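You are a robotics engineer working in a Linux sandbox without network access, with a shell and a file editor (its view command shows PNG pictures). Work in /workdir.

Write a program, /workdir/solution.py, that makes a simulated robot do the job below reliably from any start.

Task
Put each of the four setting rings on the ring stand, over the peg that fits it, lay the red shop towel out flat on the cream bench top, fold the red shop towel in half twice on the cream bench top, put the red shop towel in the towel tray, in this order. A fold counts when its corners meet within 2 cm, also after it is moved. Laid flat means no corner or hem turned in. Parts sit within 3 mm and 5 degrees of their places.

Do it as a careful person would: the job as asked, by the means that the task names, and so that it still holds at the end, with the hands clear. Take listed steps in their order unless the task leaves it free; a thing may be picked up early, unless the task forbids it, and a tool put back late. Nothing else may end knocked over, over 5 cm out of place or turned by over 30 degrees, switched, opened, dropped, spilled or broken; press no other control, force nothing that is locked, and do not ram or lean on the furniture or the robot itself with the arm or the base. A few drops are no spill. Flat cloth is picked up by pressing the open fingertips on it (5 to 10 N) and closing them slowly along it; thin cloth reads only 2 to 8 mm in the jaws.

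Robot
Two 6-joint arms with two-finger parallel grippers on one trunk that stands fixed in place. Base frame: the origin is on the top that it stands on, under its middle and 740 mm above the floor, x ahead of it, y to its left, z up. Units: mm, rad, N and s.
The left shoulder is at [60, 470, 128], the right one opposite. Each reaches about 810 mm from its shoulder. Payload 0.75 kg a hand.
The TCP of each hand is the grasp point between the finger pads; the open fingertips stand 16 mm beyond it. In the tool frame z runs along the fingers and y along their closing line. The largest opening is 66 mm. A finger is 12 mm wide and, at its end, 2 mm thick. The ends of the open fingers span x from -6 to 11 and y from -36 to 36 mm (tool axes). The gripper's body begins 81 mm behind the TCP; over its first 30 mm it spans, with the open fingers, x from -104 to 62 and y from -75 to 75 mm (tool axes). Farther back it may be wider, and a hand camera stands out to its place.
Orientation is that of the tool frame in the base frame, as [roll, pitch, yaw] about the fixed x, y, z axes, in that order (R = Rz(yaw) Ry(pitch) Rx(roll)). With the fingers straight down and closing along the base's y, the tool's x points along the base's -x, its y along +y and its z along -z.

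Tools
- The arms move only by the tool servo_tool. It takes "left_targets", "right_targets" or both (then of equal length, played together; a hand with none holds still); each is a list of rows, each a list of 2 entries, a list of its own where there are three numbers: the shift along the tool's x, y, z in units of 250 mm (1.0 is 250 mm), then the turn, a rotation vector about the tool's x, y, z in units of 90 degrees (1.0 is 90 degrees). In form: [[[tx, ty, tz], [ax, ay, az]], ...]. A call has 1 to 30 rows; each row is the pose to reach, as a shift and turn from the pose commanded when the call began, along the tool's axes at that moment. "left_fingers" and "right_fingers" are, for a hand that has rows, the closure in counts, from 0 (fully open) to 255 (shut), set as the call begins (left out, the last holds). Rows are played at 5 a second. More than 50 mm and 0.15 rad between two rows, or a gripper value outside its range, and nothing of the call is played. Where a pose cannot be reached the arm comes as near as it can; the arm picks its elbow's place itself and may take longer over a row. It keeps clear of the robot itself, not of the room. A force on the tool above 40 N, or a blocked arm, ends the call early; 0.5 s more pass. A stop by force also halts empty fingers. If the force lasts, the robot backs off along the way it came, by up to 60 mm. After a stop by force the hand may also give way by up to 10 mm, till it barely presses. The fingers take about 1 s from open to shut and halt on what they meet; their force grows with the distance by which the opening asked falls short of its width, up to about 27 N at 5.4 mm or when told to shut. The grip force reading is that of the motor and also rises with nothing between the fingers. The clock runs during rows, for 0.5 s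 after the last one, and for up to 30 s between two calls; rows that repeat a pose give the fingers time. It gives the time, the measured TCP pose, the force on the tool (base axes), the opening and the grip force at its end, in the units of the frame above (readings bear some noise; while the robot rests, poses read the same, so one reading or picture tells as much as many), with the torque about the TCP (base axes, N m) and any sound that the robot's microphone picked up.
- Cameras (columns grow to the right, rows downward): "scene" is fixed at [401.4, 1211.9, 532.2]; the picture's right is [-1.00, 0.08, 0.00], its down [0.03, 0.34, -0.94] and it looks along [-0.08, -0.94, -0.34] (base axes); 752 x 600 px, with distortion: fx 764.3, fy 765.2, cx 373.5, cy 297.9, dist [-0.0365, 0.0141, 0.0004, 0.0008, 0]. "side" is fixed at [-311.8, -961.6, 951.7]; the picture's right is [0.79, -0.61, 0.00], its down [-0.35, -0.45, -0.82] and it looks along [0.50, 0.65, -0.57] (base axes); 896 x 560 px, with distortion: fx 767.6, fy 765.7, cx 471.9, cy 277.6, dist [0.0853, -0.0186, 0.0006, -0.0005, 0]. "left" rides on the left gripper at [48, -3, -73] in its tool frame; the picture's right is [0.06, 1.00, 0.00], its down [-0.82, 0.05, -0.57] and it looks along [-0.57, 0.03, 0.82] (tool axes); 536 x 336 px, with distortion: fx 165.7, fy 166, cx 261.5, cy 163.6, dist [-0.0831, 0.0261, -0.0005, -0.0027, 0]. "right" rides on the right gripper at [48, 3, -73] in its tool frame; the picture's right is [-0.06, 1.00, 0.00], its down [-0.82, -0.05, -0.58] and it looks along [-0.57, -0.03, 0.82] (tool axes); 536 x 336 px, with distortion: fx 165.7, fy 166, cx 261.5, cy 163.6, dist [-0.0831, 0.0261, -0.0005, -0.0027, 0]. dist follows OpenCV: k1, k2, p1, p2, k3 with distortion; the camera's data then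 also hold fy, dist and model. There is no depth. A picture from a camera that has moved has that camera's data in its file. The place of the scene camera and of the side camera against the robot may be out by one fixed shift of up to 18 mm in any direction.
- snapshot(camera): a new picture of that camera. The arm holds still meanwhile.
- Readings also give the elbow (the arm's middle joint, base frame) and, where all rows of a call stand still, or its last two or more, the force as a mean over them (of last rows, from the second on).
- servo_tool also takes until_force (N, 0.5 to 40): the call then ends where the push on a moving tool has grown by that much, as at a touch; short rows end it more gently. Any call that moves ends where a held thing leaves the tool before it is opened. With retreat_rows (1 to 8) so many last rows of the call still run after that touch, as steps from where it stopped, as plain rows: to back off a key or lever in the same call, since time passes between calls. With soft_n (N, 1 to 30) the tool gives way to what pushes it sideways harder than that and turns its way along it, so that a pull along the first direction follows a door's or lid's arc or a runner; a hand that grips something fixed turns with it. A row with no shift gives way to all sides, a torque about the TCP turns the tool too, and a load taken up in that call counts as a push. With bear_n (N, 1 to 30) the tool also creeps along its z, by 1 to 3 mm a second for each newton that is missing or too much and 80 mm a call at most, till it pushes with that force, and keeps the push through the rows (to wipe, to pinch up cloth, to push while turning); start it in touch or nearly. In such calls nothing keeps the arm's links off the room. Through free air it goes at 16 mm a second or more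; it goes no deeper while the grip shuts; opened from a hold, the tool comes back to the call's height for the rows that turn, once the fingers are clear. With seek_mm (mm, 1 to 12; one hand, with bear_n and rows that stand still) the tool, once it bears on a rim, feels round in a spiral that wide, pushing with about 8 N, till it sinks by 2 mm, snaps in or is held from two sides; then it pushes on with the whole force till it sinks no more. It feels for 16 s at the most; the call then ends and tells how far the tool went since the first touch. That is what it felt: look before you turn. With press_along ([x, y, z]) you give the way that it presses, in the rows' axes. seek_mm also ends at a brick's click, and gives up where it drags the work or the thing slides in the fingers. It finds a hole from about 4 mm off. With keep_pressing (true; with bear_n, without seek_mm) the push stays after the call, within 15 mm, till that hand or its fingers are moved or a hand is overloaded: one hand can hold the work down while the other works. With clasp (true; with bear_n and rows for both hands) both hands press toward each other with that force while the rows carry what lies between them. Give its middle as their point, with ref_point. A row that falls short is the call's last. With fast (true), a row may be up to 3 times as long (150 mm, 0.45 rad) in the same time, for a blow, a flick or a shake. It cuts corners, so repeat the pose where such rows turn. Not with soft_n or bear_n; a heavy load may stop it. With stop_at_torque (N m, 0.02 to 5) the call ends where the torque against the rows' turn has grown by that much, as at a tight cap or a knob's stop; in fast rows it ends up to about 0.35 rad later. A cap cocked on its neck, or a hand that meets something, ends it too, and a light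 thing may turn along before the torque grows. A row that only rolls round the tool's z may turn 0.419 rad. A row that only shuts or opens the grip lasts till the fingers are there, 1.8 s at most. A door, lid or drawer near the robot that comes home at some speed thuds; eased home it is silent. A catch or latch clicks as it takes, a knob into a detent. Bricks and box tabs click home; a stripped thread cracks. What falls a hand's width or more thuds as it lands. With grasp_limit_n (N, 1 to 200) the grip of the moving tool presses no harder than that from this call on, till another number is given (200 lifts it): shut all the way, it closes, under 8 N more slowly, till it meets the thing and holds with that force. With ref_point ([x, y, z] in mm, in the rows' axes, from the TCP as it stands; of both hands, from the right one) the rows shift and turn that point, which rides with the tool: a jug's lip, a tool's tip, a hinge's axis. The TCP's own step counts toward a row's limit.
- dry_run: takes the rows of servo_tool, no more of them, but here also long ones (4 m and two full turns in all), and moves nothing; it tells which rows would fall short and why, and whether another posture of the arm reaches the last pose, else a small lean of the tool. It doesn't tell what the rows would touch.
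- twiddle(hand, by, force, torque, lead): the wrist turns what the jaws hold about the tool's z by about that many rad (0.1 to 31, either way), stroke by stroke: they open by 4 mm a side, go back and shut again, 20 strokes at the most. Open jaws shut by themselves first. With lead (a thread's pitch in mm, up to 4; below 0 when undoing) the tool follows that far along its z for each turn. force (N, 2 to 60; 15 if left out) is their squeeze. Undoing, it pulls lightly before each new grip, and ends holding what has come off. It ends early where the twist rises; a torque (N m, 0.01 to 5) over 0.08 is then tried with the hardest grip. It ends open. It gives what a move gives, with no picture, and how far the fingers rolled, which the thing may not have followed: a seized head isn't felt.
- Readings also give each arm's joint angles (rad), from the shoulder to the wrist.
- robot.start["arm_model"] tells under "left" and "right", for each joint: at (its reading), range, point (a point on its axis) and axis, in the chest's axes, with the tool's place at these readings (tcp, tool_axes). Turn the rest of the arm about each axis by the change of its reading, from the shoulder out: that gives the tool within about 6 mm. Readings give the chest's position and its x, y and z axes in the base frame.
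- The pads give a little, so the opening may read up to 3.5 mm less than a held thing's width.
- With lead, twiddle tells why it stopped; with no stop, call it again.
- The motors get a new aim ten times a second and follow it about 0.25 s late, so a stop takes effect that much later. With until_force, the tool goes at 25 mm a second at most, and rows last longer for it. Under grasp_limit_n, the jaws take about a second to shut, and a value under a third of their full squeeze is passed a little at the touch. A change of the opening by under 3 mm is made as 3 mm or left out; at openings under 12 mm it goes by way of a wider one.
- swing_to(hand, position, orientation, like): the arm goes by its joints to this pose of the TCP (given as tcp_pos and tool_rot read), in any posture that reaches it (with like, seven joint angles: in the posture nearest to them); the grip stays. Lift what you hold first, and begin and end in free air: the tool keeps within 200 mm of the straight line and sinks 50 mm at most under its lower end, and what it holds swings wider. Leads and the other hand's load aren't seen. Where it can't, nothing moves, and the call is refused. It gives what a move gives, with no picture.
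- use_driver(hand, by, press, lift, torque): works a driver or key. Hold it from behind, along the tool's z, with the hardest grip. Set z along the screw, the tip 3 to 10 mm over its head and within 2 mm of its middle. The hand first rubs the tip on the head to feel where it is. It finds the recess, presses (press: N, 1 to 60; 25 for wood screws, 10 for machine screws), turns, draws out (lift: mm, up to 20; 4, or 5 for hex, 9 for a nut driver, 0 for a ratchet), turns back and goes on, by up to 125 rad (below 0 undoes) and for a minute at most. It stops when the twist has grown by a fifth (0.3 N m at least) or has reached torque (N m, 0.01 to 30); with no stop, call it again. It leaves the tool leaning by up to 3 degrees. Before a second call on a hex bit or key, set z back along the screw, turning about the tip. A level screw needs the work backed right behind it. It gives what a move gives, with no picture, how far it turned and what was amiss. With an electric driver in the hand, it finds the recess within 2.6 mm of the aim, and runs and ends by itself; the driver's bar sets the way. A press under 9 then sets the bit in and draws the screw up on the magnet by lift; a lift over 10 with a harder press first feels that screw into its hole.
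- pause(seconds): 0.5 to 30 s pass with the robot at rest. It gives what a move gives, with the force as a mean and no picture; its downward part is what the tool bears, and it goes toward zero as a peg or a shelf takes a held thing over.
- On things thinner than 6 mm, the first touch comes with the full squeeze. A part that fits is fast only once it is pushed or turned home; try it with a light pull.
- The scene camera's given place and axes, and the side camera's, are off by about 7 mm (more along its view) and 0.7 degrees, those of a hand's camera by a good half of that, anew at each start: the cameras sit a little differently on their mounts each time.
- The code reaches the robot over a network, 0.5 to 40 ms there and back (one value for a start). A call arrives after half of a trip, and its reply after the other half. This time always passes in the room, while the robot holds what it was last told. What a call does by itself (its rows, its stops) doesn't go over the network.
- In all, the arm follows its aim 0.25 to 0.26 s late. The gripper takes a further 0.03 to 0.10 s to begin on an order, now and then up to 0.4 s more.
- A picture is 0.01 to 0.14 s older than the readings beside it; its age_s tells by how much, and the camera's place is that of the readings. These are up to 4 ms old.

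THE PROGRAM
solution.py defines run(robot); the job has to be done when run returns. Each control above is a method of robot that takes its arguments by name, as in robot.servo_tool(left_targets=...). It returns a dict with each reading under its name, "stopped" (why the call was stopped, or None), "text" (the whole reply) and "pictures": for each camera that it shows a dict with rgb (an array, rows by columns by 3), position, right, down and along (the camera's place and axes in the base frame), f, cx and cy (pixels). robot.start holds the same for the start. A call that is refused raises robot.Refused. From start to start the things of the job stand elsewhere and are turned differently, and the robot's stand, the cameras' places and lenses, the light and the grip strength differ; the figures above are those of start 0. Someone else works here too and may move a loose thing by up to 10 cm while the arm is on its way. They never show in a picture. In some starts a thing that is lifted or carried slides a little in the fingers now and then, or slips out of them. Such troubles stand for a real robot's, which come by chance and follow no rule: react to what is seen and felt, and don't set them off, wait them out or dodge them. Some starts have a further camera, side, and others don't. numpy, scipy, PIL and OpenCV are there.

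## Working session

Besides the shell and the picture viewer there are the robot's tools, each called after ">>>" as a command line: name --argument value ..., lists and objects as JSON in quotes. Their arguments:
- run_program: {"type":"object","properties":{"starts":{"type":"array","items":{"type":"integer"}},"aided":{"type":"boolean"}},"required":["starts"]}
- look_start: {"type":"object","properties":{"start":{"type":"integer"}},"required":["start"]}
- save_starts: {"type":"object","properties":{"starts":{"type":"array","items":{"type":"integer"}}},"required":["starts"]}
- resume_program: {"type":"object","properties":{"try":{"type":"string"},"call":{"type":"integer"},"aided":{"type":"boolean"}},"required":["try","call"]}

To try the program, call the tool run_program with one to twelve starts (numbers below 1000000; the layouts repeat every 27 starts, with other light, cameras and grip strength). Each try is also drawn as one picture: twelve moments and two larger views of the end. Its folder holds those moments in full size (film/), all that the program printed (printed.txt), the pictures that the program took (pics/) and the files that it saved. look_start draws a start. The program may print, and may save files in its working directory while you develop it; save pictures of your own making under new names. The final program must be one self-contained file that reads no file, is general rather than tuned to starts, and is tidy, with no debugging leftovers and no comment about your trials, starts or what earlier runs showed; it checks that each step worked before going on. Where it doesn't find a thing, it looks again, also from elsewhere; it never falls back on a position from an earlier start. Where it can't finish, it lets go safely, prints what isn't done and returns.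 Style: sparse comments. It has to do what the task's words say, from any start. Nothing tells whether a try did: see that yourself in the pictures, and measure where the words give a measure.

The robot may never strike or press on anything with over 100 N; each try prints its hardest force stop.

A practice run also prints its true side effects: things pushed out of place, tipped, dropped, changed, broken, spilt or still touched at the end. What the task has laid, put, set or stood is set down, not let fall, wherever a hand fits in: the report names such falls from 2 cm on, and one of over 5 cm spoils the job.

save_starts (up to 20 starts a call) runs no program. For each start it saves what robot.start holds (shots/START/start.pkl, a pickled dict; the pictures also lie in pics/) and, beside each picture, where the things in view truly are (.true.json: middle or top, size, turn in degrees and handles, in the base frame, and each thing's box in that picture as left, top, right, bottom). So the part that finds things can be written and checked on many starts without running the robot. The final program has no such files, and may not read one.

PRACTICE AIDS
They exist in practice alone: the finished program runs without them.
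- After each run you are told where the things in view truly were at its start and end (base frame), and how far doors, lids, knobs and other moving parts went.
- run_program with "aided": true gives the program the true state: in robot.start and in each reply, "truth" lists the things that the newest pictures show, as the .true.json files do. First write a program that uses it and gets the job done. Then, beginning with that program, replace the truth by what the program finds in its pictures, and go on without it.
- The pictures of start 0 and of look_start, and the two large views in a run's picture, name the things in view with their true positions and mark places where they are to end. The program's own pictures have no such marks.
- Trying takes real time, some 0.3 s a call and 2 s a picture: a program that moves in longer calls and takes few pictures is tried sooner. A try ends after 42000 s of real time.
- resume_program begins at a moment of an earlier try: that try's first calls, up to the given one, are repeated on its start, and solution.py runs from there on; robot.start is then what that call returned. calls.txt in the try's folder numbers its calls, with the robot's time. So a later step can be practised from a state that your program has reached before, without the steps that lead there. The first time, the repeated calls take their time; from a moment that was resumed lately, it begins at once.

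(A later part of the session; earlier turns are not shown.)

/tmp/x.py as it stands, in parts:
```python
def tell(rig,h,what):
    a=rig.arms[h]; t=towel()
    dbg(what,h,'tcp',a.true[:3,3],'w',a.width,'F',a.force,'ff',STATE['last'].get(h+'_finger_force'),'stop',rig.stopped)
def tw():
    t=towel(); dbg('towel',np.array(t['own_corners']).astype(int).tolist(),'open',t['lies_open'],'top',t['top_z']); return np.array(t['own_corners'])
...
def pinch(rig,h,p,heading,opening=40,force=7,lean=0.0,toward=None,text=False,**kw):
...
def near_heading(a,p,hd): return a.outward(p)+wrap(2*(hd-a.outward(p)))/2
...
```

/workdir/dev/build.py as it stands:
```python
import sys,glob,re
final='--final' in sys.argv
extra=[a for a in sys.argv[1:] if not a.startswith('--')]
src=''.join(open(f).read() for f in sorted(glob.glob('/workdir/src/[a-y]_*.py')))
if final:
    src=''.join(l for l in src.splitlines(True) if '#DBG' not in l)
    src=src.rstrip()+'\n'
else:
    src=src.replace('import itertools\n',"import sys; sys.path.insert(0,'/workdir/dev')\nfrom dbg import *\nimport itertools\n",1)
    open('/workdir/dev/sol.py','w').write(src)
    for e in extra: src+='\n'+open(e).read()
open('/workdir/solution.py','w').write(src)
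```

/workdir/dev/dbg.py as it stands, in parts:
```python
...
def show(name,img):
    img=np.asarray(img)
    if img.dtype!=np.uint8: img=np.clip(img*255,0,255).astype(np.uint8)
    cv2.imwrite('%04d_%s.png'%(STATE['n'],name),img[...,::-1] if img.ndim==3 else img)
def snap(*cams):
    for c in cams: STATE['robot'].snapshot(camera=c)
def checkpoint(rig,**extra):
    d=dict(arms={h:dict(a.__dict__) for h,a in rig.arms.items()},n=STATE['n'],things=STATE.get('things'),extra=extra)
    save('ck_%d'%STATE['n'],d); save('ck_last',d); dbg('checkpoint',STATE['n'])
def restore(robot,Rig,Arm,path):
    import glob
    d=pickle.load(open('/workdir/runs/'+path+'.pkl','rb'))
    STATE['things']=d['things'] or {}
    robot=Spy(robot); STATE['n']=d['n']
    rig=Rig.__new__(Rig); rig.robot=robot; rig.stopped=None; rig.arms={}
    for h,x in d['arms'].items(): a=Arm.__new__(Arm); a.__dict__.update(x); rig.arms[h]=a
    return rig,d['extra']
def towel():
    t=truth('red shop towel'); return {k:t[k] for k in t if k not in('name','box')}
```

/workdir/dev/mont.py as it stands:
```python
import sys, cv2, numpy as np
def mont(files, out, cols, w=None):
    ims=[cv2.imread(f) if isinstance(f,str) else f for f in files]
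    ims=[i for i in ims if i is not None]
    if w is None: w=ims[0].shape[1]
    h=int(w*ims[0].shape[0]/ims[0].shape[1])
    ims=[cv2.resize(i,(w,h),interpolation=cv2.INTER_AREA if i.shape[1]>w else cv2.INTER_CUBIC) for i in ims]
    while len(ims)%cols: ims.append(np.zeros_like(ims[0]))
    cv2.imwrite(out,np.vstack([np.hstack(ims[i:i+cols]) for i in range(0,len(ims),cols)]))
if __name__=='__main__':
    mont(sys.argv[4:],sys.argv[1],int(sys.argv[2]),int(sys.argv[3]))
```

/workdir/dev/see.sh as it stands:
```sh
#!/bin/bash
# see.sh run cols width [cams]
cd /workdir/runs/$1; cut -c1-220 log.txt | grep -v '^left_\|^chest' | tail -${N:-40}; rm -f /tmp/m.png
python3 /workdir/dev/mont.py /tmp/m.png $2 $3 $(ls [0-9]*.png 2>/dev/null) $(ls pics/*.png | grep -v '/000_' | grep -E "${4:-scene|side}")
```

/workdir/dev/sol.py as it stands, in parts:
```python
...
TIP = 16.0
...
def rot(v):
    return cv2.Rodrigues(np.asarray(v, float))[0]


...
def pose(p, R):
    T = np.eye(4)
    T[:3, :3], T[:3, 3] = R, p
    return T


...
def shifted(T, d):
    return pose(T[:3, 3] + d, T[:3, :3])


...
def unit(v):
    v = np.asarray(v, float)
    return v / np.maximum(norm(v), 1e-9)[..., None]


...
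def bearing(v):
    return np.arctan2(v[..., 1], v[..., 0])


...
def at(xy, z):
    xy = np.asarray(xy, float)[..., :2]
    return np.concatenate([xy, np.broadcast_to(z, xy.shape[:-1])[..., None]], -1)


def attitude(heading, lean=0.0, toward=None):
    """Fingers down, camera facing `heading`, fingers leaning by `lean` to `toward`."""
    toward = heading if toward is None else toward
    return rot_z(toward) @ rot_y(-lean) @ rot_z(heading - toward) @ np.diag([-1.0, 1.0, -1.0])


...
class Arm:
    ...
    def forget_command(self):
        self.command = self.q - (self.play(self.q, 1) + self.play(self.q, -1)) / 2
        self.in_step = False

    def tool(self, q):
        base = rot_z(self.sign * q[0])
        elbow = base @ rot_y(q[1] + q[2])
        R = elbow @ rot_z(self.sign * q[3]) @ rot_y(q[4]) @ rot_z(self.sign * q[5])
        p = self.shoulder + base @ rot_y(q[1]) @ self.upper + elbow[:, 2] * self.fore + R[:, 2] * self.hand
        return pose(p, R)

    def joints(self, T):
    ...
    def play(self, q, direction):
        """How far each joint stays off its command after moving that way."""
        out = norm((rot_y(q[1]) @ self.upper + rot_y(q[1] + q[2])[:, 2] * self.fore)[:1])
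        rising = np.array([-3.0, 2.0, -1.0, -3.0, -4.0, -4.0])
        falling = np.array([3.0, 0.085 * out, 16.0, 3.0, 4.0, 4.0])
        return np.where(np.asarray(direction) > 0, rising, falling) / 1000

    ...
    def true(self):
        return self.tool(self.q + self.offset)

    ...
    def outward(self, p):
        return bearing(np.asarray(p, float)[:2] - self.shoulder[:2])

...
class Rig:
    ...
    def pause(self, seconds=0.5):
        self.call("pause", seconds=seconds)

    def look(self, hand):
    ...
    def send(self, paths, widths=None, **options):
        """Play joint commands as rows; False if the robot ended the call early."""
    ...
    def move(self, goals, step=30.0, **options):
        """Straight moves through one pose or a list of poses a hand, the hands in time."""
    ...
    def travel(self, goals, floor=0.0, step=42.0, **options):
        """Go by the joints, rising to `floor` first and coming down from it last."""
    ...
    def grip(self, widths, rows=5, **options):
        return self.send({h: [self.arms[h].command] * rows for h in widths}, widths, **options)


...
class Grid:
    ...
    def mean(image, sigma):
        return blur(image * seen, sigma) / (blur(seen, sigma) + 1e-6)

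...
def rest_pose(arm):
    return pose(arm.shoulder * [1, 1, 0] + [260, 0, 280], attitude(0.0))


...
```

```bash
/workdir/dev/see.sh 012_start10 4 420 'scene|right'
```

```text
[139 200s] towel [[254, 30, 4], [535, -10, 1], [453, 83, 1], [434, 212, 1]] open 0.40 top 40.00
[142 209s] pressed left tcp [430.19 196.91  18.13] w 40.60 F [ 0.56 -0.28  8.77] ff 1.30 stop None
[142 209s] pressed right tcp [270.71  35.16  16.83] w 39.90 F [0.64 2.27 8.31] ff 0.00 stop None
[143 216s] shut left tcp [429.18 197.49  17.95] w 1.70 F [-1.21  1.35  8.98] ff 33.20 stop None
[143 216s] shut right tcp [271.71  34.06  16.93] w 2.60 F [0.88 2.78 8.42] ff 6.60 stop None
[146 220s] towel [[257, -124, 326], [261, -130, 43], [279, 42, 47], [254, 144, 335]] open 0.13 top 335.00
[147 222s] stretch 262 left tcp [252.51 133.61 333.57] w 1.30 F [ 3.17 -5.6   3.68] ff 33.10 stop None
[147 222s] stretch 262 right tcp [ 251.29 -115.6   333.97] w 2.60 F [3.87 6.42 5.27] ff 6.80 stop None
[148 224s] stretch 272 left tcp [250.65 138.47 334.36] w 1.30 F [ 3.28 -6.74  3.96] ff 32.70 stop None
[148 224s] stretch 272 right tcp [ 250.51 -126.68  349.88] w 2.60 F [-1.34 -1.31 -4.28] ff 6.00 stop None
[149 225s] stretch 282 left tcp [253.24 145.68 333.27] w 1.30 F [ 3.33 -8.66  4.47] ff 32.80 stop None
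[149 225s] stretch 282 right tcp [ 251.66 -126.1   337.95] w 2.60 F [2.16 6.6  4.12] ff 6.80 stop None
[150 227s] stretch 292 left tcp [252.09 148.45 332.64] w 1.30 F [ 3.46 -8.89  4.24] ff 32.80 stop None
[150 227s] stretch 292 right tcp [ 251.1  -127.99  333.35] w 2.60 F [3.16 9.31 4.68] ff 6.80 stop None
[152 227s] towel [[251, -143, 325], [239, -135, 40], [311, 81, 44], [255, 160, 331]] open 0.09 top 332.00
[152 227s] checkpoint 152
[155 232s] towel [[129, -143, 11], [404, -129, 1], [402, 180, 14], [128, 158, 21]] open 0.85 top 27.00
[155 232s] checkpoint 155
[168 249s] towel [[115, -133, 1], [402, -128, 1], [405, 181, 3], [98, 168, 1]] open 0.92 top 17.00
[169 249s] real 100.14
[169 249s] checkpoint 169
```

View /tmp/m.png

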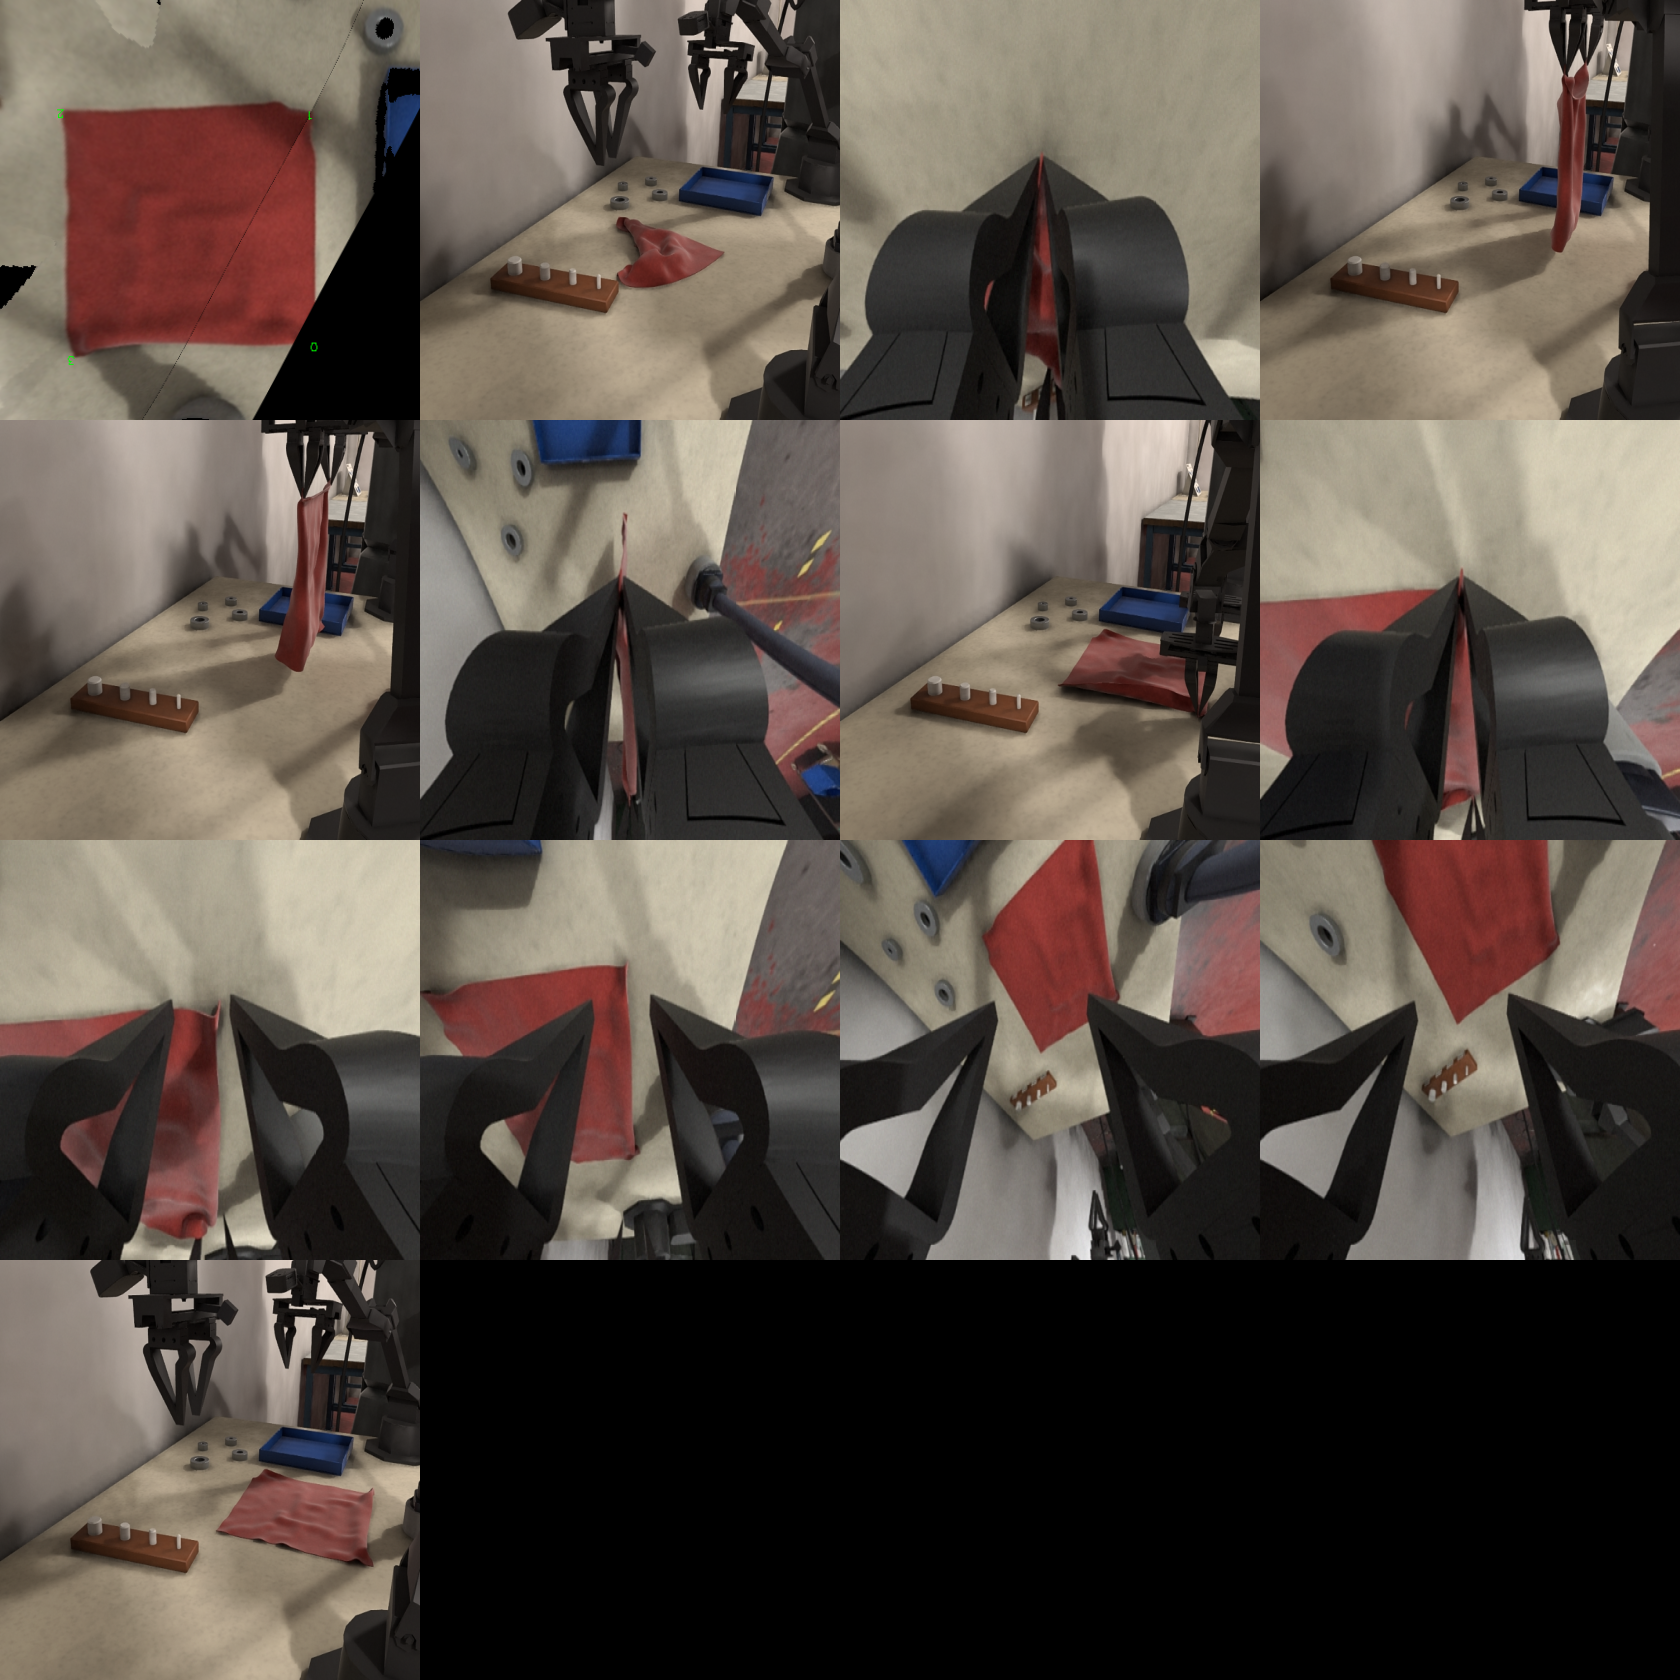

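```bash
cd /workdir/dev; cat >> xlib.py <<'E'
def close_up(rig,h,p,heading,name,dist=60,lean=0.0):
    a=rig.arms[h]; R=attitude(heading,lean)
    T=pose(at(p,0)-R[:,2]*(dist+TIP)+R[:,0]*-15,R)
    rig.travel({h:T},floor=70,widths={h:66}); v=rig.look(h)
    show(name,cv2.resize(v.rgb[0:230,146:376],None,fx=2,fy=2,interpolation=cv2.INTER_CUBIC))
E
cat > x_c7.py <<'E'
def run(robot):
    rig,_=restore(robot,Rig,Arm,'012_start10/ck_169'); L=rig.arms['left']; Rr=rig.arms['right']
    snap('side'); tw(); t0=time.time(); rig.pause(20); snap('side'); C=tw(); dbg(towel(),time.time()-t0)
    for k in (0,1): close_up(rig,'right',C[k],Rr.outward(C[k]),'c%d'%k,lean=0.5)
    rig.travel({'right':rest_pose(Rr)},floor=100)
    for k in (2,3): close_up(rig,'left',C[k],L.outward(C[k]),'c%d'%k,lean=0.5)
    checkpoint(rig)
E
cat xlib.py x_c7.py > /tmp/x.py; python3 build.py /tmp/x.py
```

```text
(no output)
```

>>> resume_program --try "012_start10" --call 169 --aided true

```text
start 10: the program ran to its end; ended at 285 s after 12 calls; force stops 0; side effects: none; picture: runs/013_start10/film.png
truly, at the start (base frame, mm): ring stand middle [523.0, 306.0, 21.0], turned 7.0 degrees; tiny setting ring middle [628.0, -235.0, 8.0], turned -108.0 degrees; small setting ring middle [564.0, -315.0, 8.0], turned 28.0 degrees; middle setting ring middle [498.0, -215.0, 8.0], turned 88.0 degrees; large setting ring middle [581.0, -113.0, 8.0], turned 62.0 degrees; red shop towel middle [303.0, 429.0, 20.0], its own corners [[286.0, 424.0, 1.0], [237.0, 378.0, 16.0], [253.0, 390.0, 19.0], [338.0, 532.0, 1.0]], 22% lying open; cream bench top top [335.0, 30.0, 0.0], turned -90.0 degrees; towel tray top [320.0, -320.0, 4.0], turned -90.0 degrees; towel tray middle [320.0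, -320.0, 15.0], turned -90.0 degrees
truly, at the end (base frame, mm): ring stand middle [523.0, 306.0, 21.0], turned 7.0 degrees; tiny setting ring middle [628.0, -235.0, 8.0], turned -108.0 degrees; small setting ring middle [564.0, -315.0, 8.0], turned 28.0 degrees; middle setting ring middle [498.0, -215.0, 8.0], turned 88.0 degrees; large setting ring middle [581.0, -113.0, 8.0], turned 62.0 degrees; red shop towel middle [255.0, 23.0, 2.0], its own corners [[115.0, -133.0, 1.0], [402.0, -128.0, 1.0], [405.0, 181.0, 3.0], [98.0, 168.0, 1.0]], 92% lying open; cream bench top top [335.0, 30.0, 0.0], turned -90.0 degrees; towel tray top [319.0, -331.0, 4.0], turned -92.0 degrees; towel tray middle [319.0, -331.0, 15.0], turned -92.0 degrees
```

```bash
/workdir/dev/see.sh 013_start10 4 440 'none'
```

```text
[170 249s] towel [[115, -133, 1], [402, -128, 1], [405, 181, 3], [98, 168, 1]] open 0.92 top 17.00
[172 270s] towel [[115, -133, 1], [402, -128, 1], [405, 181, 3], [98, 168, 1]] open 0.92 top 17.00
[172 270s] {'centre': [255.0, 23.0, 2.0], 'corners': [[115.0, -133.0, 1.0], [402.0, -128.0, 1.0], [405.0, 181.0, 3.0], [98.0, 168.0, 1.0]], 'top_z': 17.0, 'own_corners': [[115.0, -133.0, 1.0], [402.0, -128.0, 1.0], [405.
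[181 285s] checkpoint 181
```

View /tmp/m.png

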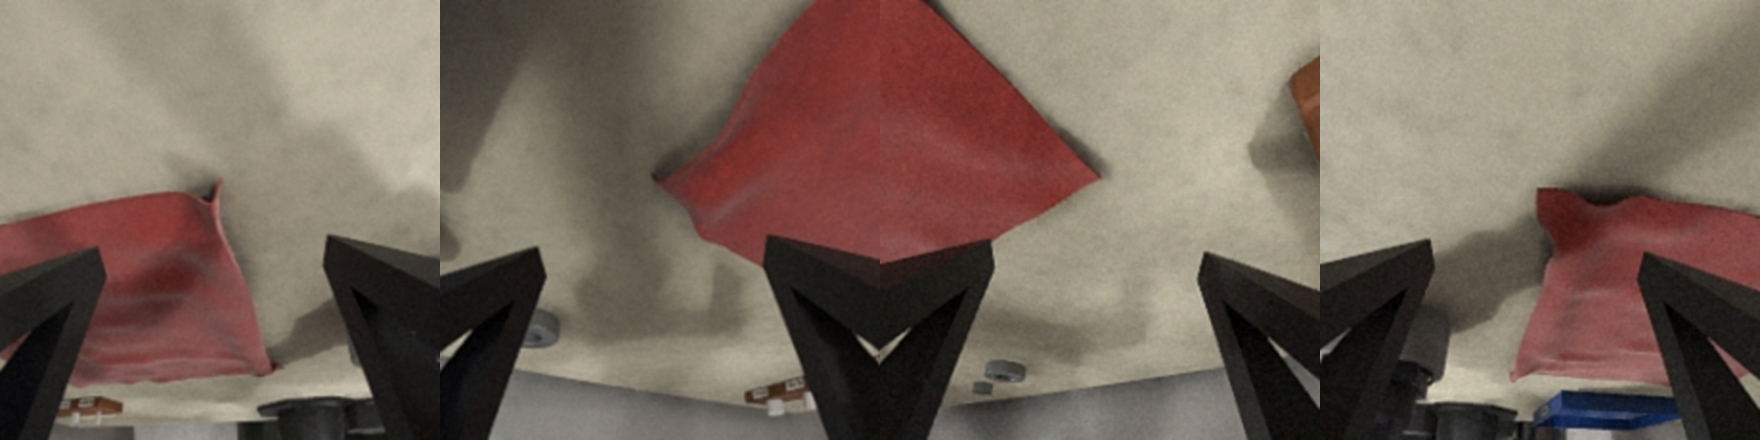

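```bash
cd /workdir/dev; cat > x_c8.py <<'E'
def run(robot):
    rig,_=restore(robot,Rig,Arm,'013_start10/ck_181'); L=rig.arms['left']; Rr=rig.arms['right']
    snap('side'); C=tw()[:,:2]+[-1.5,1]
    def site(i,j,t,inner,opening,mode,name,h='left'):
        snap('side'); C=tw()[:,:2]+[-1.5,1]; a=rig.arms[h]
        u=unit(C[j]-C[i]); n=np.array([-u[1],u[0]]); n*=np.sign(n@(C.mean(0)-C[i]))
        e=C[i]+u*t; p=e+n*(inner-opening/2); hd=near_heading(a,p,bearing(u))
        pinch(rig,h,p,hd,opening); R=attitude(hd)
        tip=lambda q,z: pose(at(q,z+TIP),R)
        rig.move({h:tip(p,30)},step=10); v=rig.look(h); tell(rig,h,name); show(name+'a',cv2.resize(v.rgb[60:200,191:331],None,fx=3,fy=3,interpolation=cv2.INTER_CUBIC))
        rig.move({h:tip(p,6)},step=10)
        if mode=='press':
            rig.grip({h:0},rows=4,bear_n=5); rig.grip({h:opening+4},rows=6,bear_n=5); a.forget_command()
        else: rig.grip({h:30})
        rig.move({h:tip(p,50)},step=15,widths=None); rig.grip({h:66}); v=rig.look(h); show(name+'b',cv2.resize(v.rgb[30:170,191:331],None,fx=3,fy=3,interpolation=cv2.INTER_CUBIC)); snap('side'); tw()
    site(2,1,60,8,24,'open','v1'); site(2,1,140,14,30,'open','v2'); site(2,3,70,20,36,'open','v3'); site(2,3,170,36,30,'press','v4')
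    snap('scene')
E
cat xlib.py x_c8.py > /tmp/x.py; python3 build.py /tmp/x.py
```

```text
(no output)
```

>>> resume_program --try "013_start10" --call 181 --aided true

```text
start 10: the program ran to its end; ended at 359 s after 61 calls; force stops 0; side effects: none; picture: runs/014_start10/film.png
truly, at the start (base frame, mm): ring stand middle [523.0, 306.0, 21.0], turned 7.0 degrees; tiny setting ring middle [628.0, -235.0, 8.0], turned -108.0 degrees; small setting ring middle [564.0, -315.0, 8.0], turned 28.0 degrees; middle setting ring middle [498.0, -215.0, 8.0], turned 88.0 degrees; large setting ring middle [581.0, -113.0, 8.0], turned 62.0 degrees; red shop towel middle [303.0, 429.0, 20.0], its own corners [[286.0, 424.0, 1.0], [237.0, 378.0, 16.0], [253.0, 390.0, 19.0], [338.0, 532.0, 1.0]], 22% lying open; cream bench top top [335.0, 30.0, 0.0], turned -90.0 degrees; towel tray top [320.0, -320.0, 4.0], turned -90.0 degrees; towel tray middle [320.0, -320.0, 15.0], turned -90.0 degrees
truly, at the end (base frame, mm): ring stand middle [523.0, 306.0, 21.0], turned 7.0 degrees; tiny setting ring middle [628.0, -235.0, 8.0], turned -108.0 degrees; small setting ring middle [564.0, -315.0, 8.0], turned 28.0 degrees; middle setting ring middle [498.0, -215.0, 8.0], turned 88.0 degrees; large setting ring middle [581.0, -113.0, 8.0], turned 62.0 degrees; red shop towel middle [268.0, 36.0, 2.0], its own corners [[113.0, -112.0, 1.0], [405.0, -121.0, 1.0], [429.0, 187.0, 2.0], [116.0, 188.0, 1.0]], 93% lying open; cream bench top top [335.0, 30.0, 0.0], turned -90.0 degrees; towel tray top [319.0, -331.0, 4.0], turned -92.0 degrees; towel tray middle [319.0, -331.0, 15.0], turned -92.0 degrees
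```

```bash
/workdir/dev/see.sh 014_start10 4 420 'scene'
```

```text
[182 285s] towel [[115, -133, 1], [402, -128, 1], [405, 181, 3], [98, 168, 1]] open 0.92 top 17.00
[183 285s] towel [[115, -133, 1], [402, -128, 1], [405, 181, 3], [98, 168, 1]] open 0.92 top 17.00
[186 292s] pressed left tcp [409.67 121.43  17.79] w 24.10 F [ 0.65 -1.22  7.96] ff 0.70 stop None
[187 294s] shut left tcp [408.88 120.84  17.69] w 0.00 F [ 0.07 -0.97  8.56] ff 25.50 stop None
[189 296s] v1 left tcp [404.36 127.72  30.26] w 0.00 F [-0.2  0.1 -3.4] ff None stop None
[195 302s] towel [[113, -129, 2], [401, -130, 1], [418, 180, 3], [106, 174, 1]] open 0.94 top 16.00
[196 302s] towel [[113, -129, 2], [401, -130, 1], [418, 180, 3], [106, 174, 1]] open 0.94 top 16.00
[201 310s] pressed left tcp [411.2   40.69  17.91] w 30.40 F [ 1.43 -1.2   7.94] ff 0.20 stop None
[202 312s] shut left tcp [409.78  41.38  20.81] w 4.00 F [-1.02  2.11  9.66] ff 33.50 stop None
[204 313s] v2 left tcp [408.17  42.41  37.23] w 1.70 F [-3.1  3.2 -0.9] ff None stop None
[210 320s] towel [[115, -127, 1], [409, -131, 1], [428, 170, 3], [117, 177, 1]] open 0.92 top 16.00
[211 320s] towel [[115, -127, 1], [409, -131, 1], [428, 170, 3], [117, 177, 1]] open 0.92 top 16.00
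[216 329s] pressed left tcp [359.91 167.09  17.3 ] w 35.60 F [ 0.23 -0.63  7.04] ff 0.10 stop None
[217 331s] shut left tcp [359.47 169.47  17.9 ] w 0.00 F [ 2.34 -2.18 10.19] ff 25.60 stop None
[218 333s] STOPPED stopped in row 4 (left hand): the held thing left the tool; the commanded pose is now the measured one
[219 333s] v3 left tcp [350.87 174.55  37.52] w 0.00 F [-0.1  0.5  0.7] ff None stop stopped in row 4 (left hand): the held thing left the tool; the commanded pose is now the measured one
[225 340s] towel [[113, -123, 1], [408, -132, 1], [429, 175, 2], [120, 180, 1]] open 0.93 top 16.00
[226 340s] towel [[113, -123, 1], [408, -132, 1], [429, 175, 2], [120, 180, 1]] open 0.93 top 16.00
[231 346s] pressed left tcp [258.48 154.15  17.78] w 30.40 F [-0.28  0.04  8.45] ff 0.60 stop None
[232 349s] shut left tcp [258.87 154.42  17.7 ] w 0.00 F [-0.57  0.58  9.84] ff 26.40 stop None
[234 351s] v4 left tcp [254.68 163.15  34.12] w 0.00 F [-0.9  0.2 -3.6] ff None stop None
[241 359s] towel [[113, -112, 1], [405, -121, 1], [429, 187, 2], [116, 188, 1]] open 0.93 top 16.00
```

View /tmp/m.png

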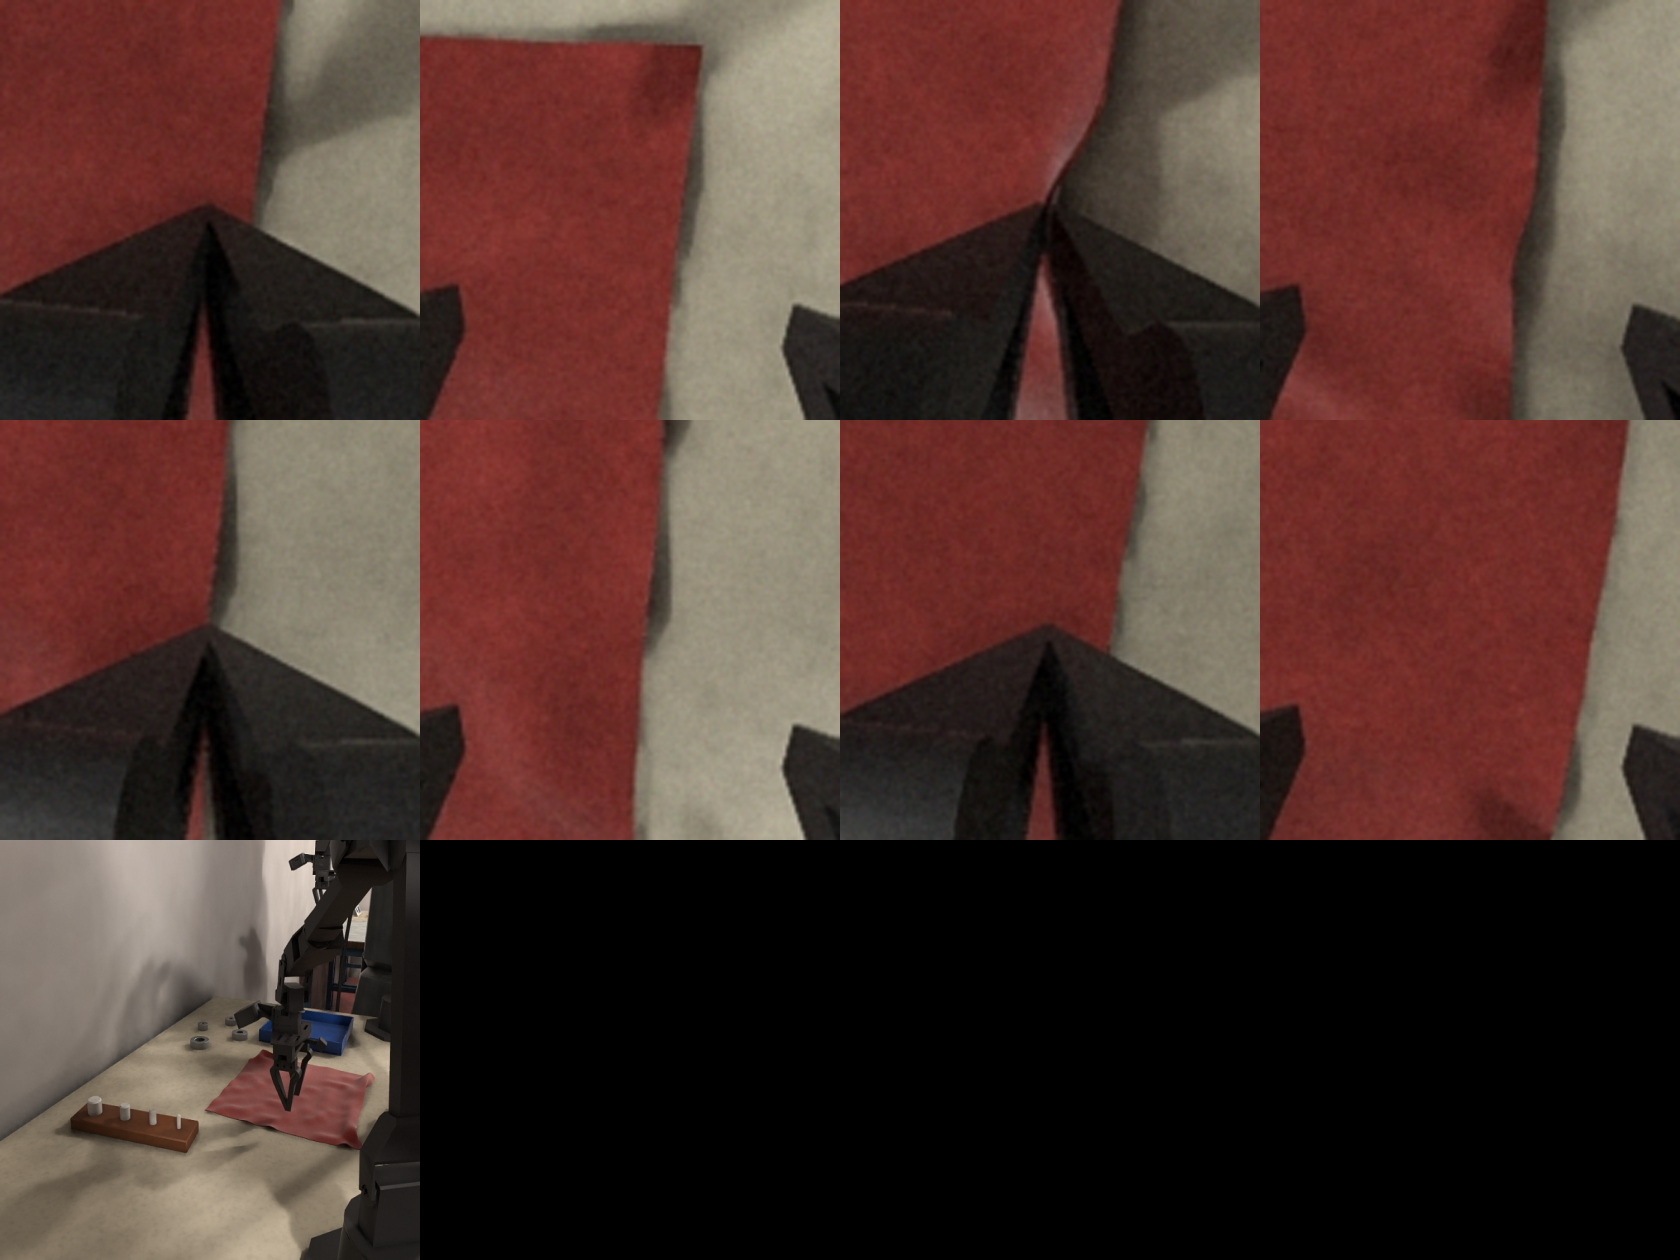

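```bash
cd /workdir/dev; cat > x_c9.py <<'E'
def run(robot):
    rig,_=restore(robot,Rig,Arm,'013_start10/ck_181'); L=rig.arms['left']; Rr=rig.arms['right']
    def trial(st,hd,opening,force,tilt,h='left',**kw):
        snap('side'); C=np.array(towel()['own_corners'])[:,:2]+[-1.5,1]; a=rig.arms[h]
        s,t=st; p=(C[0]*(1-s)+C[1]*s)*(1-t)+(C[3]*(1-s)+C[2]*s)*t
        R=attitude(hd)@rot([np.radians(tilt),0,0]); tip=lambda z: pose(at(p,z)-R[:,2]*TIP,R)
        rig.travel({h:tip(40)},floor=70,widths={h:opening}); rig.move({h:tip(6)},step=15); t0=np.degrees(a.true[2,1])
        rig.grip({h:opening},rows=5,bear_n=force); t1=np.degrees(a.true[2,1]); z1=a.true[2,3]; tq=np.array(STATE['last'][h+'_ft_torque'])@a.true[:3,0]; s0=STATE['t']
        rig.grip({h:0},rows=5,bear_n=force,**kw); w=a.width; dt=STATE['t']-s0; ff=STATE['last'][h+'_finger_force']; t2=np.degrees(a.true[2,1]); a.forget_command()
        rig.move({h:tip(20)},step=10); w2=a.width; snap('side'); C2=np.array(towel()['own_corners'])[:,:2]+[-1.5,1]
        mv=(C2-C).mean(0)@a.true[:2,1]
        rig.move({h:tip(6)},step=10)
        if w2>0.6: rig.grip({h:0},rows=4,bear_n=force); rig.grip({h:opening},rows=6,bear_n=force); a.forget_command()
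        rig.move({h:tip(40)},step=15); snap('side')
        dbg('op',opening,'F',force,'tilt',tilt,'|',t0,t1,t2,'z',z1,'tq',tq,'| w',w,w2,'dt',dt,'ff',ff,'moved',mv,'open',towel()['lies_open'],towel()['top_z'])
    spots=[(s,t) for s in (.25,.5,.75) for t in (.8,.55,.3)]
    k=0
    for opening,force in ((30,7),(60,7),(40,14)):
        for tilt in (-2,0,2):
            trial(spots[k],0.0 if k%2 else -1.2,opening,force,tilt); k+=1
    snap('scene')
E
cat xlib.py x_c9.py > /tmp/x.py; python3 build.py /tmp/x.py
```

```text
(no output)
```

>>> resume_program --try "013_start10" --call 181 --aided true

```text
start 10: the program ran to its end; ended at 440 s after 119 calls; force stops 0; side effects: none; picture: runs/015_start10/film.png
truly, at the start (base frame, mm): ring stand middle [523.0, 306.0, 21.0], turned 7.0 degrees; tiny setting ring middle [628.0, -235.0, 8.0], turned -108.0 degrees; small setting ring middle [564.0, -315.0, 8.0], turned 28.0 degrees; middle setting ring middle [498.0, -215.0, 8.0], turned 88.0 degrees; large setting ring middle [581.0, -113.0, 8.0], turned 62.0 degrees; red shop towel middle [303.0, 429.0, 20.0], its own corners [[286.0, 424.0, 1.0], [237.0, 378.0, 16.0], [253.0, 390.0, 19.0], [338.0, 532.0, 1.0]], 22% lying open; cream bench top top [335.0, 30.0, 0.0], turned -90.0 degrees; towel tray top [320.0, -320.0, 4.0], turned -90.0 degrees; towel tray middle [320.0, -320.0, 15.0], turned -90.0 degrees
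truly, at the end (base frame, mm): ring stand middle [523.0, 306.0, 21.0], turned 7.0 degrees; tiny setting ring middle [628.0, -235.0, 8.0], turned -108.0 degrees; small setting ring middle [564.0, -315.0, 8.0], turned 28.0 degrees; middle setting ring middle [498.0, -215.0, 8.0], turned 88.0 degrees; large setting ring middle [581.0, -113.0, 8.0], turned 62.0 degrees; red shop towel middle [255.0, 55.0, 5.0], its own corners [[81.0, -72.0, 1.0], [371.0, -101.0, 1.0], [410.0, 191.0, 2.0], [156.0, 227.0, 1.0]], 81% lying open; cream bench top top [335.0, 30.0, 0.0], turned -90.0 degrees; towel tray top [319.0, -331.0, 4.0], turned -92.0 degrees; towel tray middle [319.0, -331.0, 15.0], turned -92.0 degrees
```

```bash
/workdir/dev/see.sh 015_start10 1 700 'scene'
```

```text
[191 295s] op 30 F 7 tilt -2 | 1.96 1.86 1.79 z 17.76 tq 0.21 | w 0.00 0.00 dt 2.10 ff 25.60 moved 4.64 open 0.93 17.00
[205 316s] op 30 F 7 tilt 0 | -0.00 -0.63 -0.34 z 17.24 tq -0.33 | w 2.60 2.30 dt 6.40 ff 4.00 moved 6.44 open 0.88 18.00
[217 330s] op 30 F 7 tilt 2 | -1.85 -1.96 -1.85 z 17.62 tq -0.24 | w 0.00 0.00 dt 2.50 ff 25.30 moved -9.74 open 0.91 16.00
[231 348s] op 60 F 7 tilt -2 | 1.72 1.04 1.15 z 17.76 tq 0.17 | w 2.30 2.30 dt 2.70 ff 13.50 moved 37.42 open 0.79 26.00
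[245 366s] op 60 F 7 tilt 0 | -0.20 0.04 0.21 z 17.69 tq -0.32 | w 3.00 3.00 dt 3.10 ff 33.20 moved 3.45 open 0.75 27.00
[259 387s] op 60 F 7 tilt 2 | -1.72 -2.18 -1.66 z 18.12 tq -0.53 | w 2.30 2.30 dt 6.30 ff 5.40 moved -4.25 open 0.76 26.00
[273 409s] op 40 F 14 tilt -2 | 2.12 2.53 2.53 z 19.05 tq 0.46 | w 3.60 1.70 dt 6.30 ff 6.50 moved -0.07 open 0.79 29.00
[287 426s] op 40 F 14 tilt 0 | 0.01 -0.86 -0.97 z 17.65 tq -0.43 | w 6.60 2.00 dt 2.30 ff 19.60 moved 4.77 open 0.80 23.00
[299 440s] op 40 F 14 tilt 2 | -1.94 -1.57 -1.52 z 17.94 tq -0.36 | w 0.00 0.00 dt 2.10 ff 26.00 moved -4.03 open 0.81 23.00
```

```bash
cd /workdir/dev; cat > x_c10.py <<'E'
def run(robot):
    rig,_=restore(robot,Rig,Arm,'013_start10/ck_181'); L=rig.arms['left']; Rr=rig.arms['right']
    def trial(i,j,t,opening,outside,tilt,force=7,h='left',**kw):
        snap('side'); C=np.array(towel()['own_corners'])[:,:2]+[-1.5,1]; a=rig.arms[h]
        u=unit(C[j]-C[i]); n=np.array([-u[1],u[0]]); n*=np.sign(n@(C.mean(0)-C[i]))
        e=C[i]+u*t; p=e+n*(opening/2-outside); hd=near_heading(a,p,bearing(u))
        R=attitude(hd,np.radians(tilt),bearing(n)); tip=lambda z: pose(at(p,z)-R[:,2]*TIP,R); sg=np.sign(R[:2,1]@n)
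        rig.travel({h:tip(40)},floor=70,widths={h:opening}); rig.move({h:tip(6)},step=15)
        rig.grip({h:opening},rows=5,bear_n=force); t1=np.degrees(a.true[2,1])*sg; z1=a.true[2,3]; s0=STATE['t']; off=(a.true[:2,3]+TIP*a.true[:2,2]-p)@n
        rig.grip({h:0},rows=5,bear_n=force,**kw); w=a.width; dt=STATE['t']-s0; ff=STATE['last'][h+'_finger_force']; a.forget_command()
        rig.move({h:tip(20)},step=10,widths={h:0}); w2=a.width; f2=STATE['last'][h+'_finger_force']; v=rig.look(h);  C2=np.array(towel()['own_corners'])[:,:2]+[-1.5,1]
        mv=(C2-C).mean(0)@n
        p=p-n*(opening/2-outside); rig.move({h:tip(8)},step=10); rig.grip({h:30})
        rig.move({h:tip(30)},step=15); v2=rig.look(h); snap('side')
        show('t',np.vstack([x.rgb[60:190,191:331] for x in (v,v2)]))
        dbg('op',opening,'out',outside,'tilt',tilt,'|',t1,'off',off,'z',z1,'| w',w,w2,'dt',dt,'ff',ff,f2,'moved',mv,'open',towel()['lies_open'],towel()['top_z'])
    trial(2,1,14,40,6,0); trial(2,1,90,40,6,2); trial(2,1,170,40,6,4); trial(2,3,80,40,6,7); trial(2,3,150,30,6,2); trial(2,3,220,30,6,5)
    rig.travel({'left':rest_pose(L)},floor=100)
    trial(1,0,70,50,10,2,h='right'); trial(1,0,150,50,10,4,h='right'); trial(1,0,220,34,6,3,force=4,h='right'); trial(1,2,70,34,6,3,force=12,h='right')
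E
cat xlib.py x_c10.py > /tmp/x.py; python3 build.py /tmp/x.py
```

```text
(no output)
```

>>> resume_program --try "013_start10" --call 181 --aided true

```text
start 10: the program ran to its end; ended at 442 s after 139 calls; force stops 0; side effects: none; picture: runs/016_start10/film.png
truly, at the start (base frame, mm): ring stand middle [523.0, 306.0, 21.0], turned 7.0 degrees; tiny setting ring middle [628.0, -235.0, 8.0], turned -108.0 degrees; small setting ring middle [564.0, -315.0, 8.0], turned 28.0 degrees; middle setting ring middle [498.0, -215.0, 8.0], turned 88.0 degrees; large setting ring middle [581.0, -113.0, 8.0], turned 62.0 degrees; red shop towel middle [303.0, 429.0, 20.0], its own corners [[286.0, 424.0, 1.0], [237.0, 378.0, 16.0], [253.0, 390.0, 19.0], [338.0, 532.0, 1.0]], 22% lying open; cream bench top top [335.0, 30.0, 0.0], turned -90.0 degrees; towel tray top [320.0, -320.0, 4.0], turned -90.0 degrees; towel tray middle [320.0, -320.0, 15.0], turned -90.0 degrees
truly, at the end (base frame, mm): ring stand middle [523.0, 306.0, 21.0], turned 7.0 degrees; tiny setting ring middle [628.0, -235.0, 8.0], turned -108.0 degrees; small setting ring middle [564.0, -315.0, 8.0], turned 28.0 degrees; middle setting ring middle [498.0, -215.0, 8.0], turned 88.0 degrees; large setting ring middle [581.0, -113.0, 8.0], turned 62.0 degrees; red shop towel middle [271.0, -2.0, 3.0], its own corners [[112.0, -145.0, 1.0], [399.0, -169.0, 1.0], [437.0, 139.0, 2.0], [137.0, 167.0, 1.0]], 95% lying open; cream bench top top [335.0, 30.0, 0.0], turned -90.0 degrees; towel tray top [319.0, -331.0, 4.0], turned -92.0 degrees; towel tray middle [319.0, -331.0, 15.0], turned -92.0 degrees
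```

```bash
/workdir/dev/see.sh 016_start10 10 190 'none'
```

```text
[193 299s] op 40 out 6 tilt 0 | -0.62 off -0.78 z 17.92 | w 2.00 2.00 dt 2.10 ff 33.30 33.60 moved 0.07 open 0.92 16.00
[207 317s] op 40 out 6 tilt 2 | 1.90 off -0.67 z 16.97 | w 3.00 2.30 dt 6.30 ff 12.80 10.60 moved -8.46 open 0.94 16.00
[221 333s] op 40 out 6 tilt 4 | 3.36 off -1.57 z 18.89 | w 0.00 0.00 dt 2.70 ff 24.30 24.80 moved 0.33 open 0.94 17.00
[235 348s] op 40 out 6 tilt 7 | 7.10 off -0.64 z 18.97 | w 3.30 1.70 dt 2.10 ff 32.90 33.10 moved -1.39 open 0.93 16.00
[249 361s] op 30 out 6 tilt 2 | 2.46 off -0.01 z 16.91 | w 7.90 2.30 dt 1.90 ff 33.10 33.50 moved -32.96 open 0.94 16.00
[263 375s] op 30 out 6 tilt 5 | 5.53 off 1.59 z 17.67 | w 3.00 1.30 dt 1.90 ff 33.10 33.00 moved -2.80 open 0.96 15.00
[278 398s] op 50 out 10 tilt 2 | 1.68 off -0.40 z 16.39 | w 3.00 2.00 dt 6.30 ff 11.90 9.10 moved -11.69 open 0.96 15.00
[292 412s] op 50 out 10 tilt 4 | 3.95 off -0.69 z 17.05 | w 7.90 2.00 dt 2.10 ff 33.20 33.00 moved -21.25 open 0.94 13.00
[306 425s] op 34 out 6 tilt 3 | 3.06 off 1.49 z 16.66 | w 1.70 1.70 dt 1.90 ff 32.80 33.10 moved -16.20 open 0.95 13.00
[320 442s] op 34 out 6 tilt 3 | 2.43 off -2.41 z 17.60 | w 0.00 0.00 dt 2.10 ff 23.70 23.60 moved 0.10 open 0.95 13.00
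```

View /tmp/m.png

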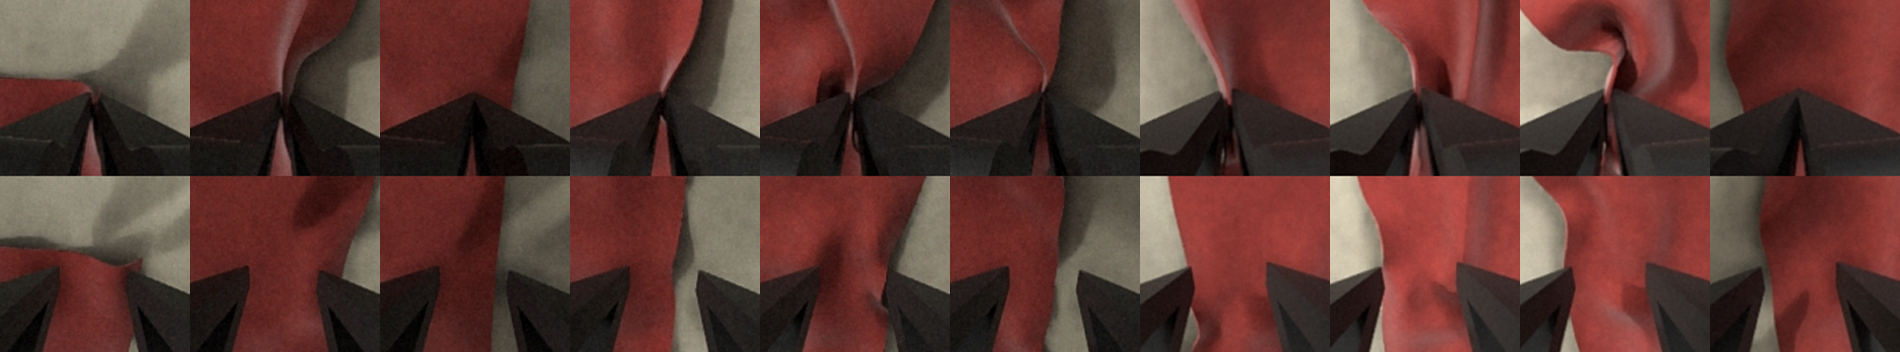

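```bash
cd /workdir/dev; cat > x_c11.py <<'E'
def run(robot):
    rig,_=restore(robot,Rig,Arm,'013_start10/ck_181'); L=rig.arms['left']; Rr=rig.arms['right']
    def trial(i,j,t,opening,outside,tilt,force=7,h='left',**kw):
        C=np.array(towel()['own_corners'])[:,:2]+[-1.5,1]; a=rig.arms[h]
        u=unit(C[j]-C[i]); n=np.array([-u[1],u[0]]); n*=np.sign(n@(C.mean(0)-C[i]))
        e=C[i]+u*t; p=e+n*(opening/2-outside); hd=near_heading(a,p,bearing(u))
        R=attitude(hd,np.radians(tilt),bearing(n)); tip=lambda z: pose(at(p,z)-R[:,2]*TIP,R); sg=np.sign(R[:2,1]@n)
        low=lambda: a.true[2,3]+TIP*a.true[2,2]-abs(a.true[2,1])*a.width/2
        rig.travel({h:tip(30)},floor=50,widths={h:opening}); rig.move({h:tip(6)},step=15); rec=[]
        for k in range(2):
            s0=STATE['t']; rig.grip({h:opening},rows=5,bear_n=force); rec+=[low(),STATE['last'][h+'_contact_force'][2],STATE['t']-s0]
        v0=rig.look(h); t1=np.degrees(a.true[2,1])*sg; s0=STATE['t']
        rig.grip({h:0},rows=5,bear_n=force,**kw); w=a.width; dt=STATE['t']-s0; ff=STATE['last'][h+'_finger_force']; rec+=[low(),a.force[2]]
        v=rig.look(h);  C2=np.array(towel()['own_corners'])[:,:2]+[-1.5,1]; mv=(C2-C).mean(0)@n
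        T0=a.tool(a.command); z0=a.reading[2,3]
        rig.send({h:[a.joints(shifted(T0,[0,0,8*k])) for k in (1,2,3,3)]},grasp_limit_n=200,widths={h:0}); w2=a.width; f2=STATE['last'][h+'_finger_force']
        sink=z0-(a.tool(a.q-a.play(a.q,a.q-a.joints(T0)*0-a.joints(shifted(a.reading,[0,0,-20]))))[2,3]-24)
        a.command=a.joints(shifted(a.tool(a.command),[0,0,z0-sink-T0[2,3]]))
        p=p-n*(opening/2-outside); rig.move({h:tip(8)},step=10); rig.grip({h:30})
        rig.move({h:tip(30)},step=15); snap('side')
        show('t',np.vstack([x.rgb[90:170,206:316] for x in (v0,v)]))
        dbg(t,'tilt',t1,np.array(rec),'| w',w,w2,'dt',dt,'ff',ff,f2,'moved',mv,'sink',sink,'open',towel()['lies_open'],towel()['top_z'])
    snap('side')
    for t in (50,84,118,152,186): trial(2,1,t,40,6,3)
    for t in (50,84,118,152,186): trial(2,3,t,40,6,3,grasp_limit_n=5)
E
cat xlib.py x_c11.py > /tmp/x.py; python3 build.py /tmp/x.py
```

```text
(no output)
```

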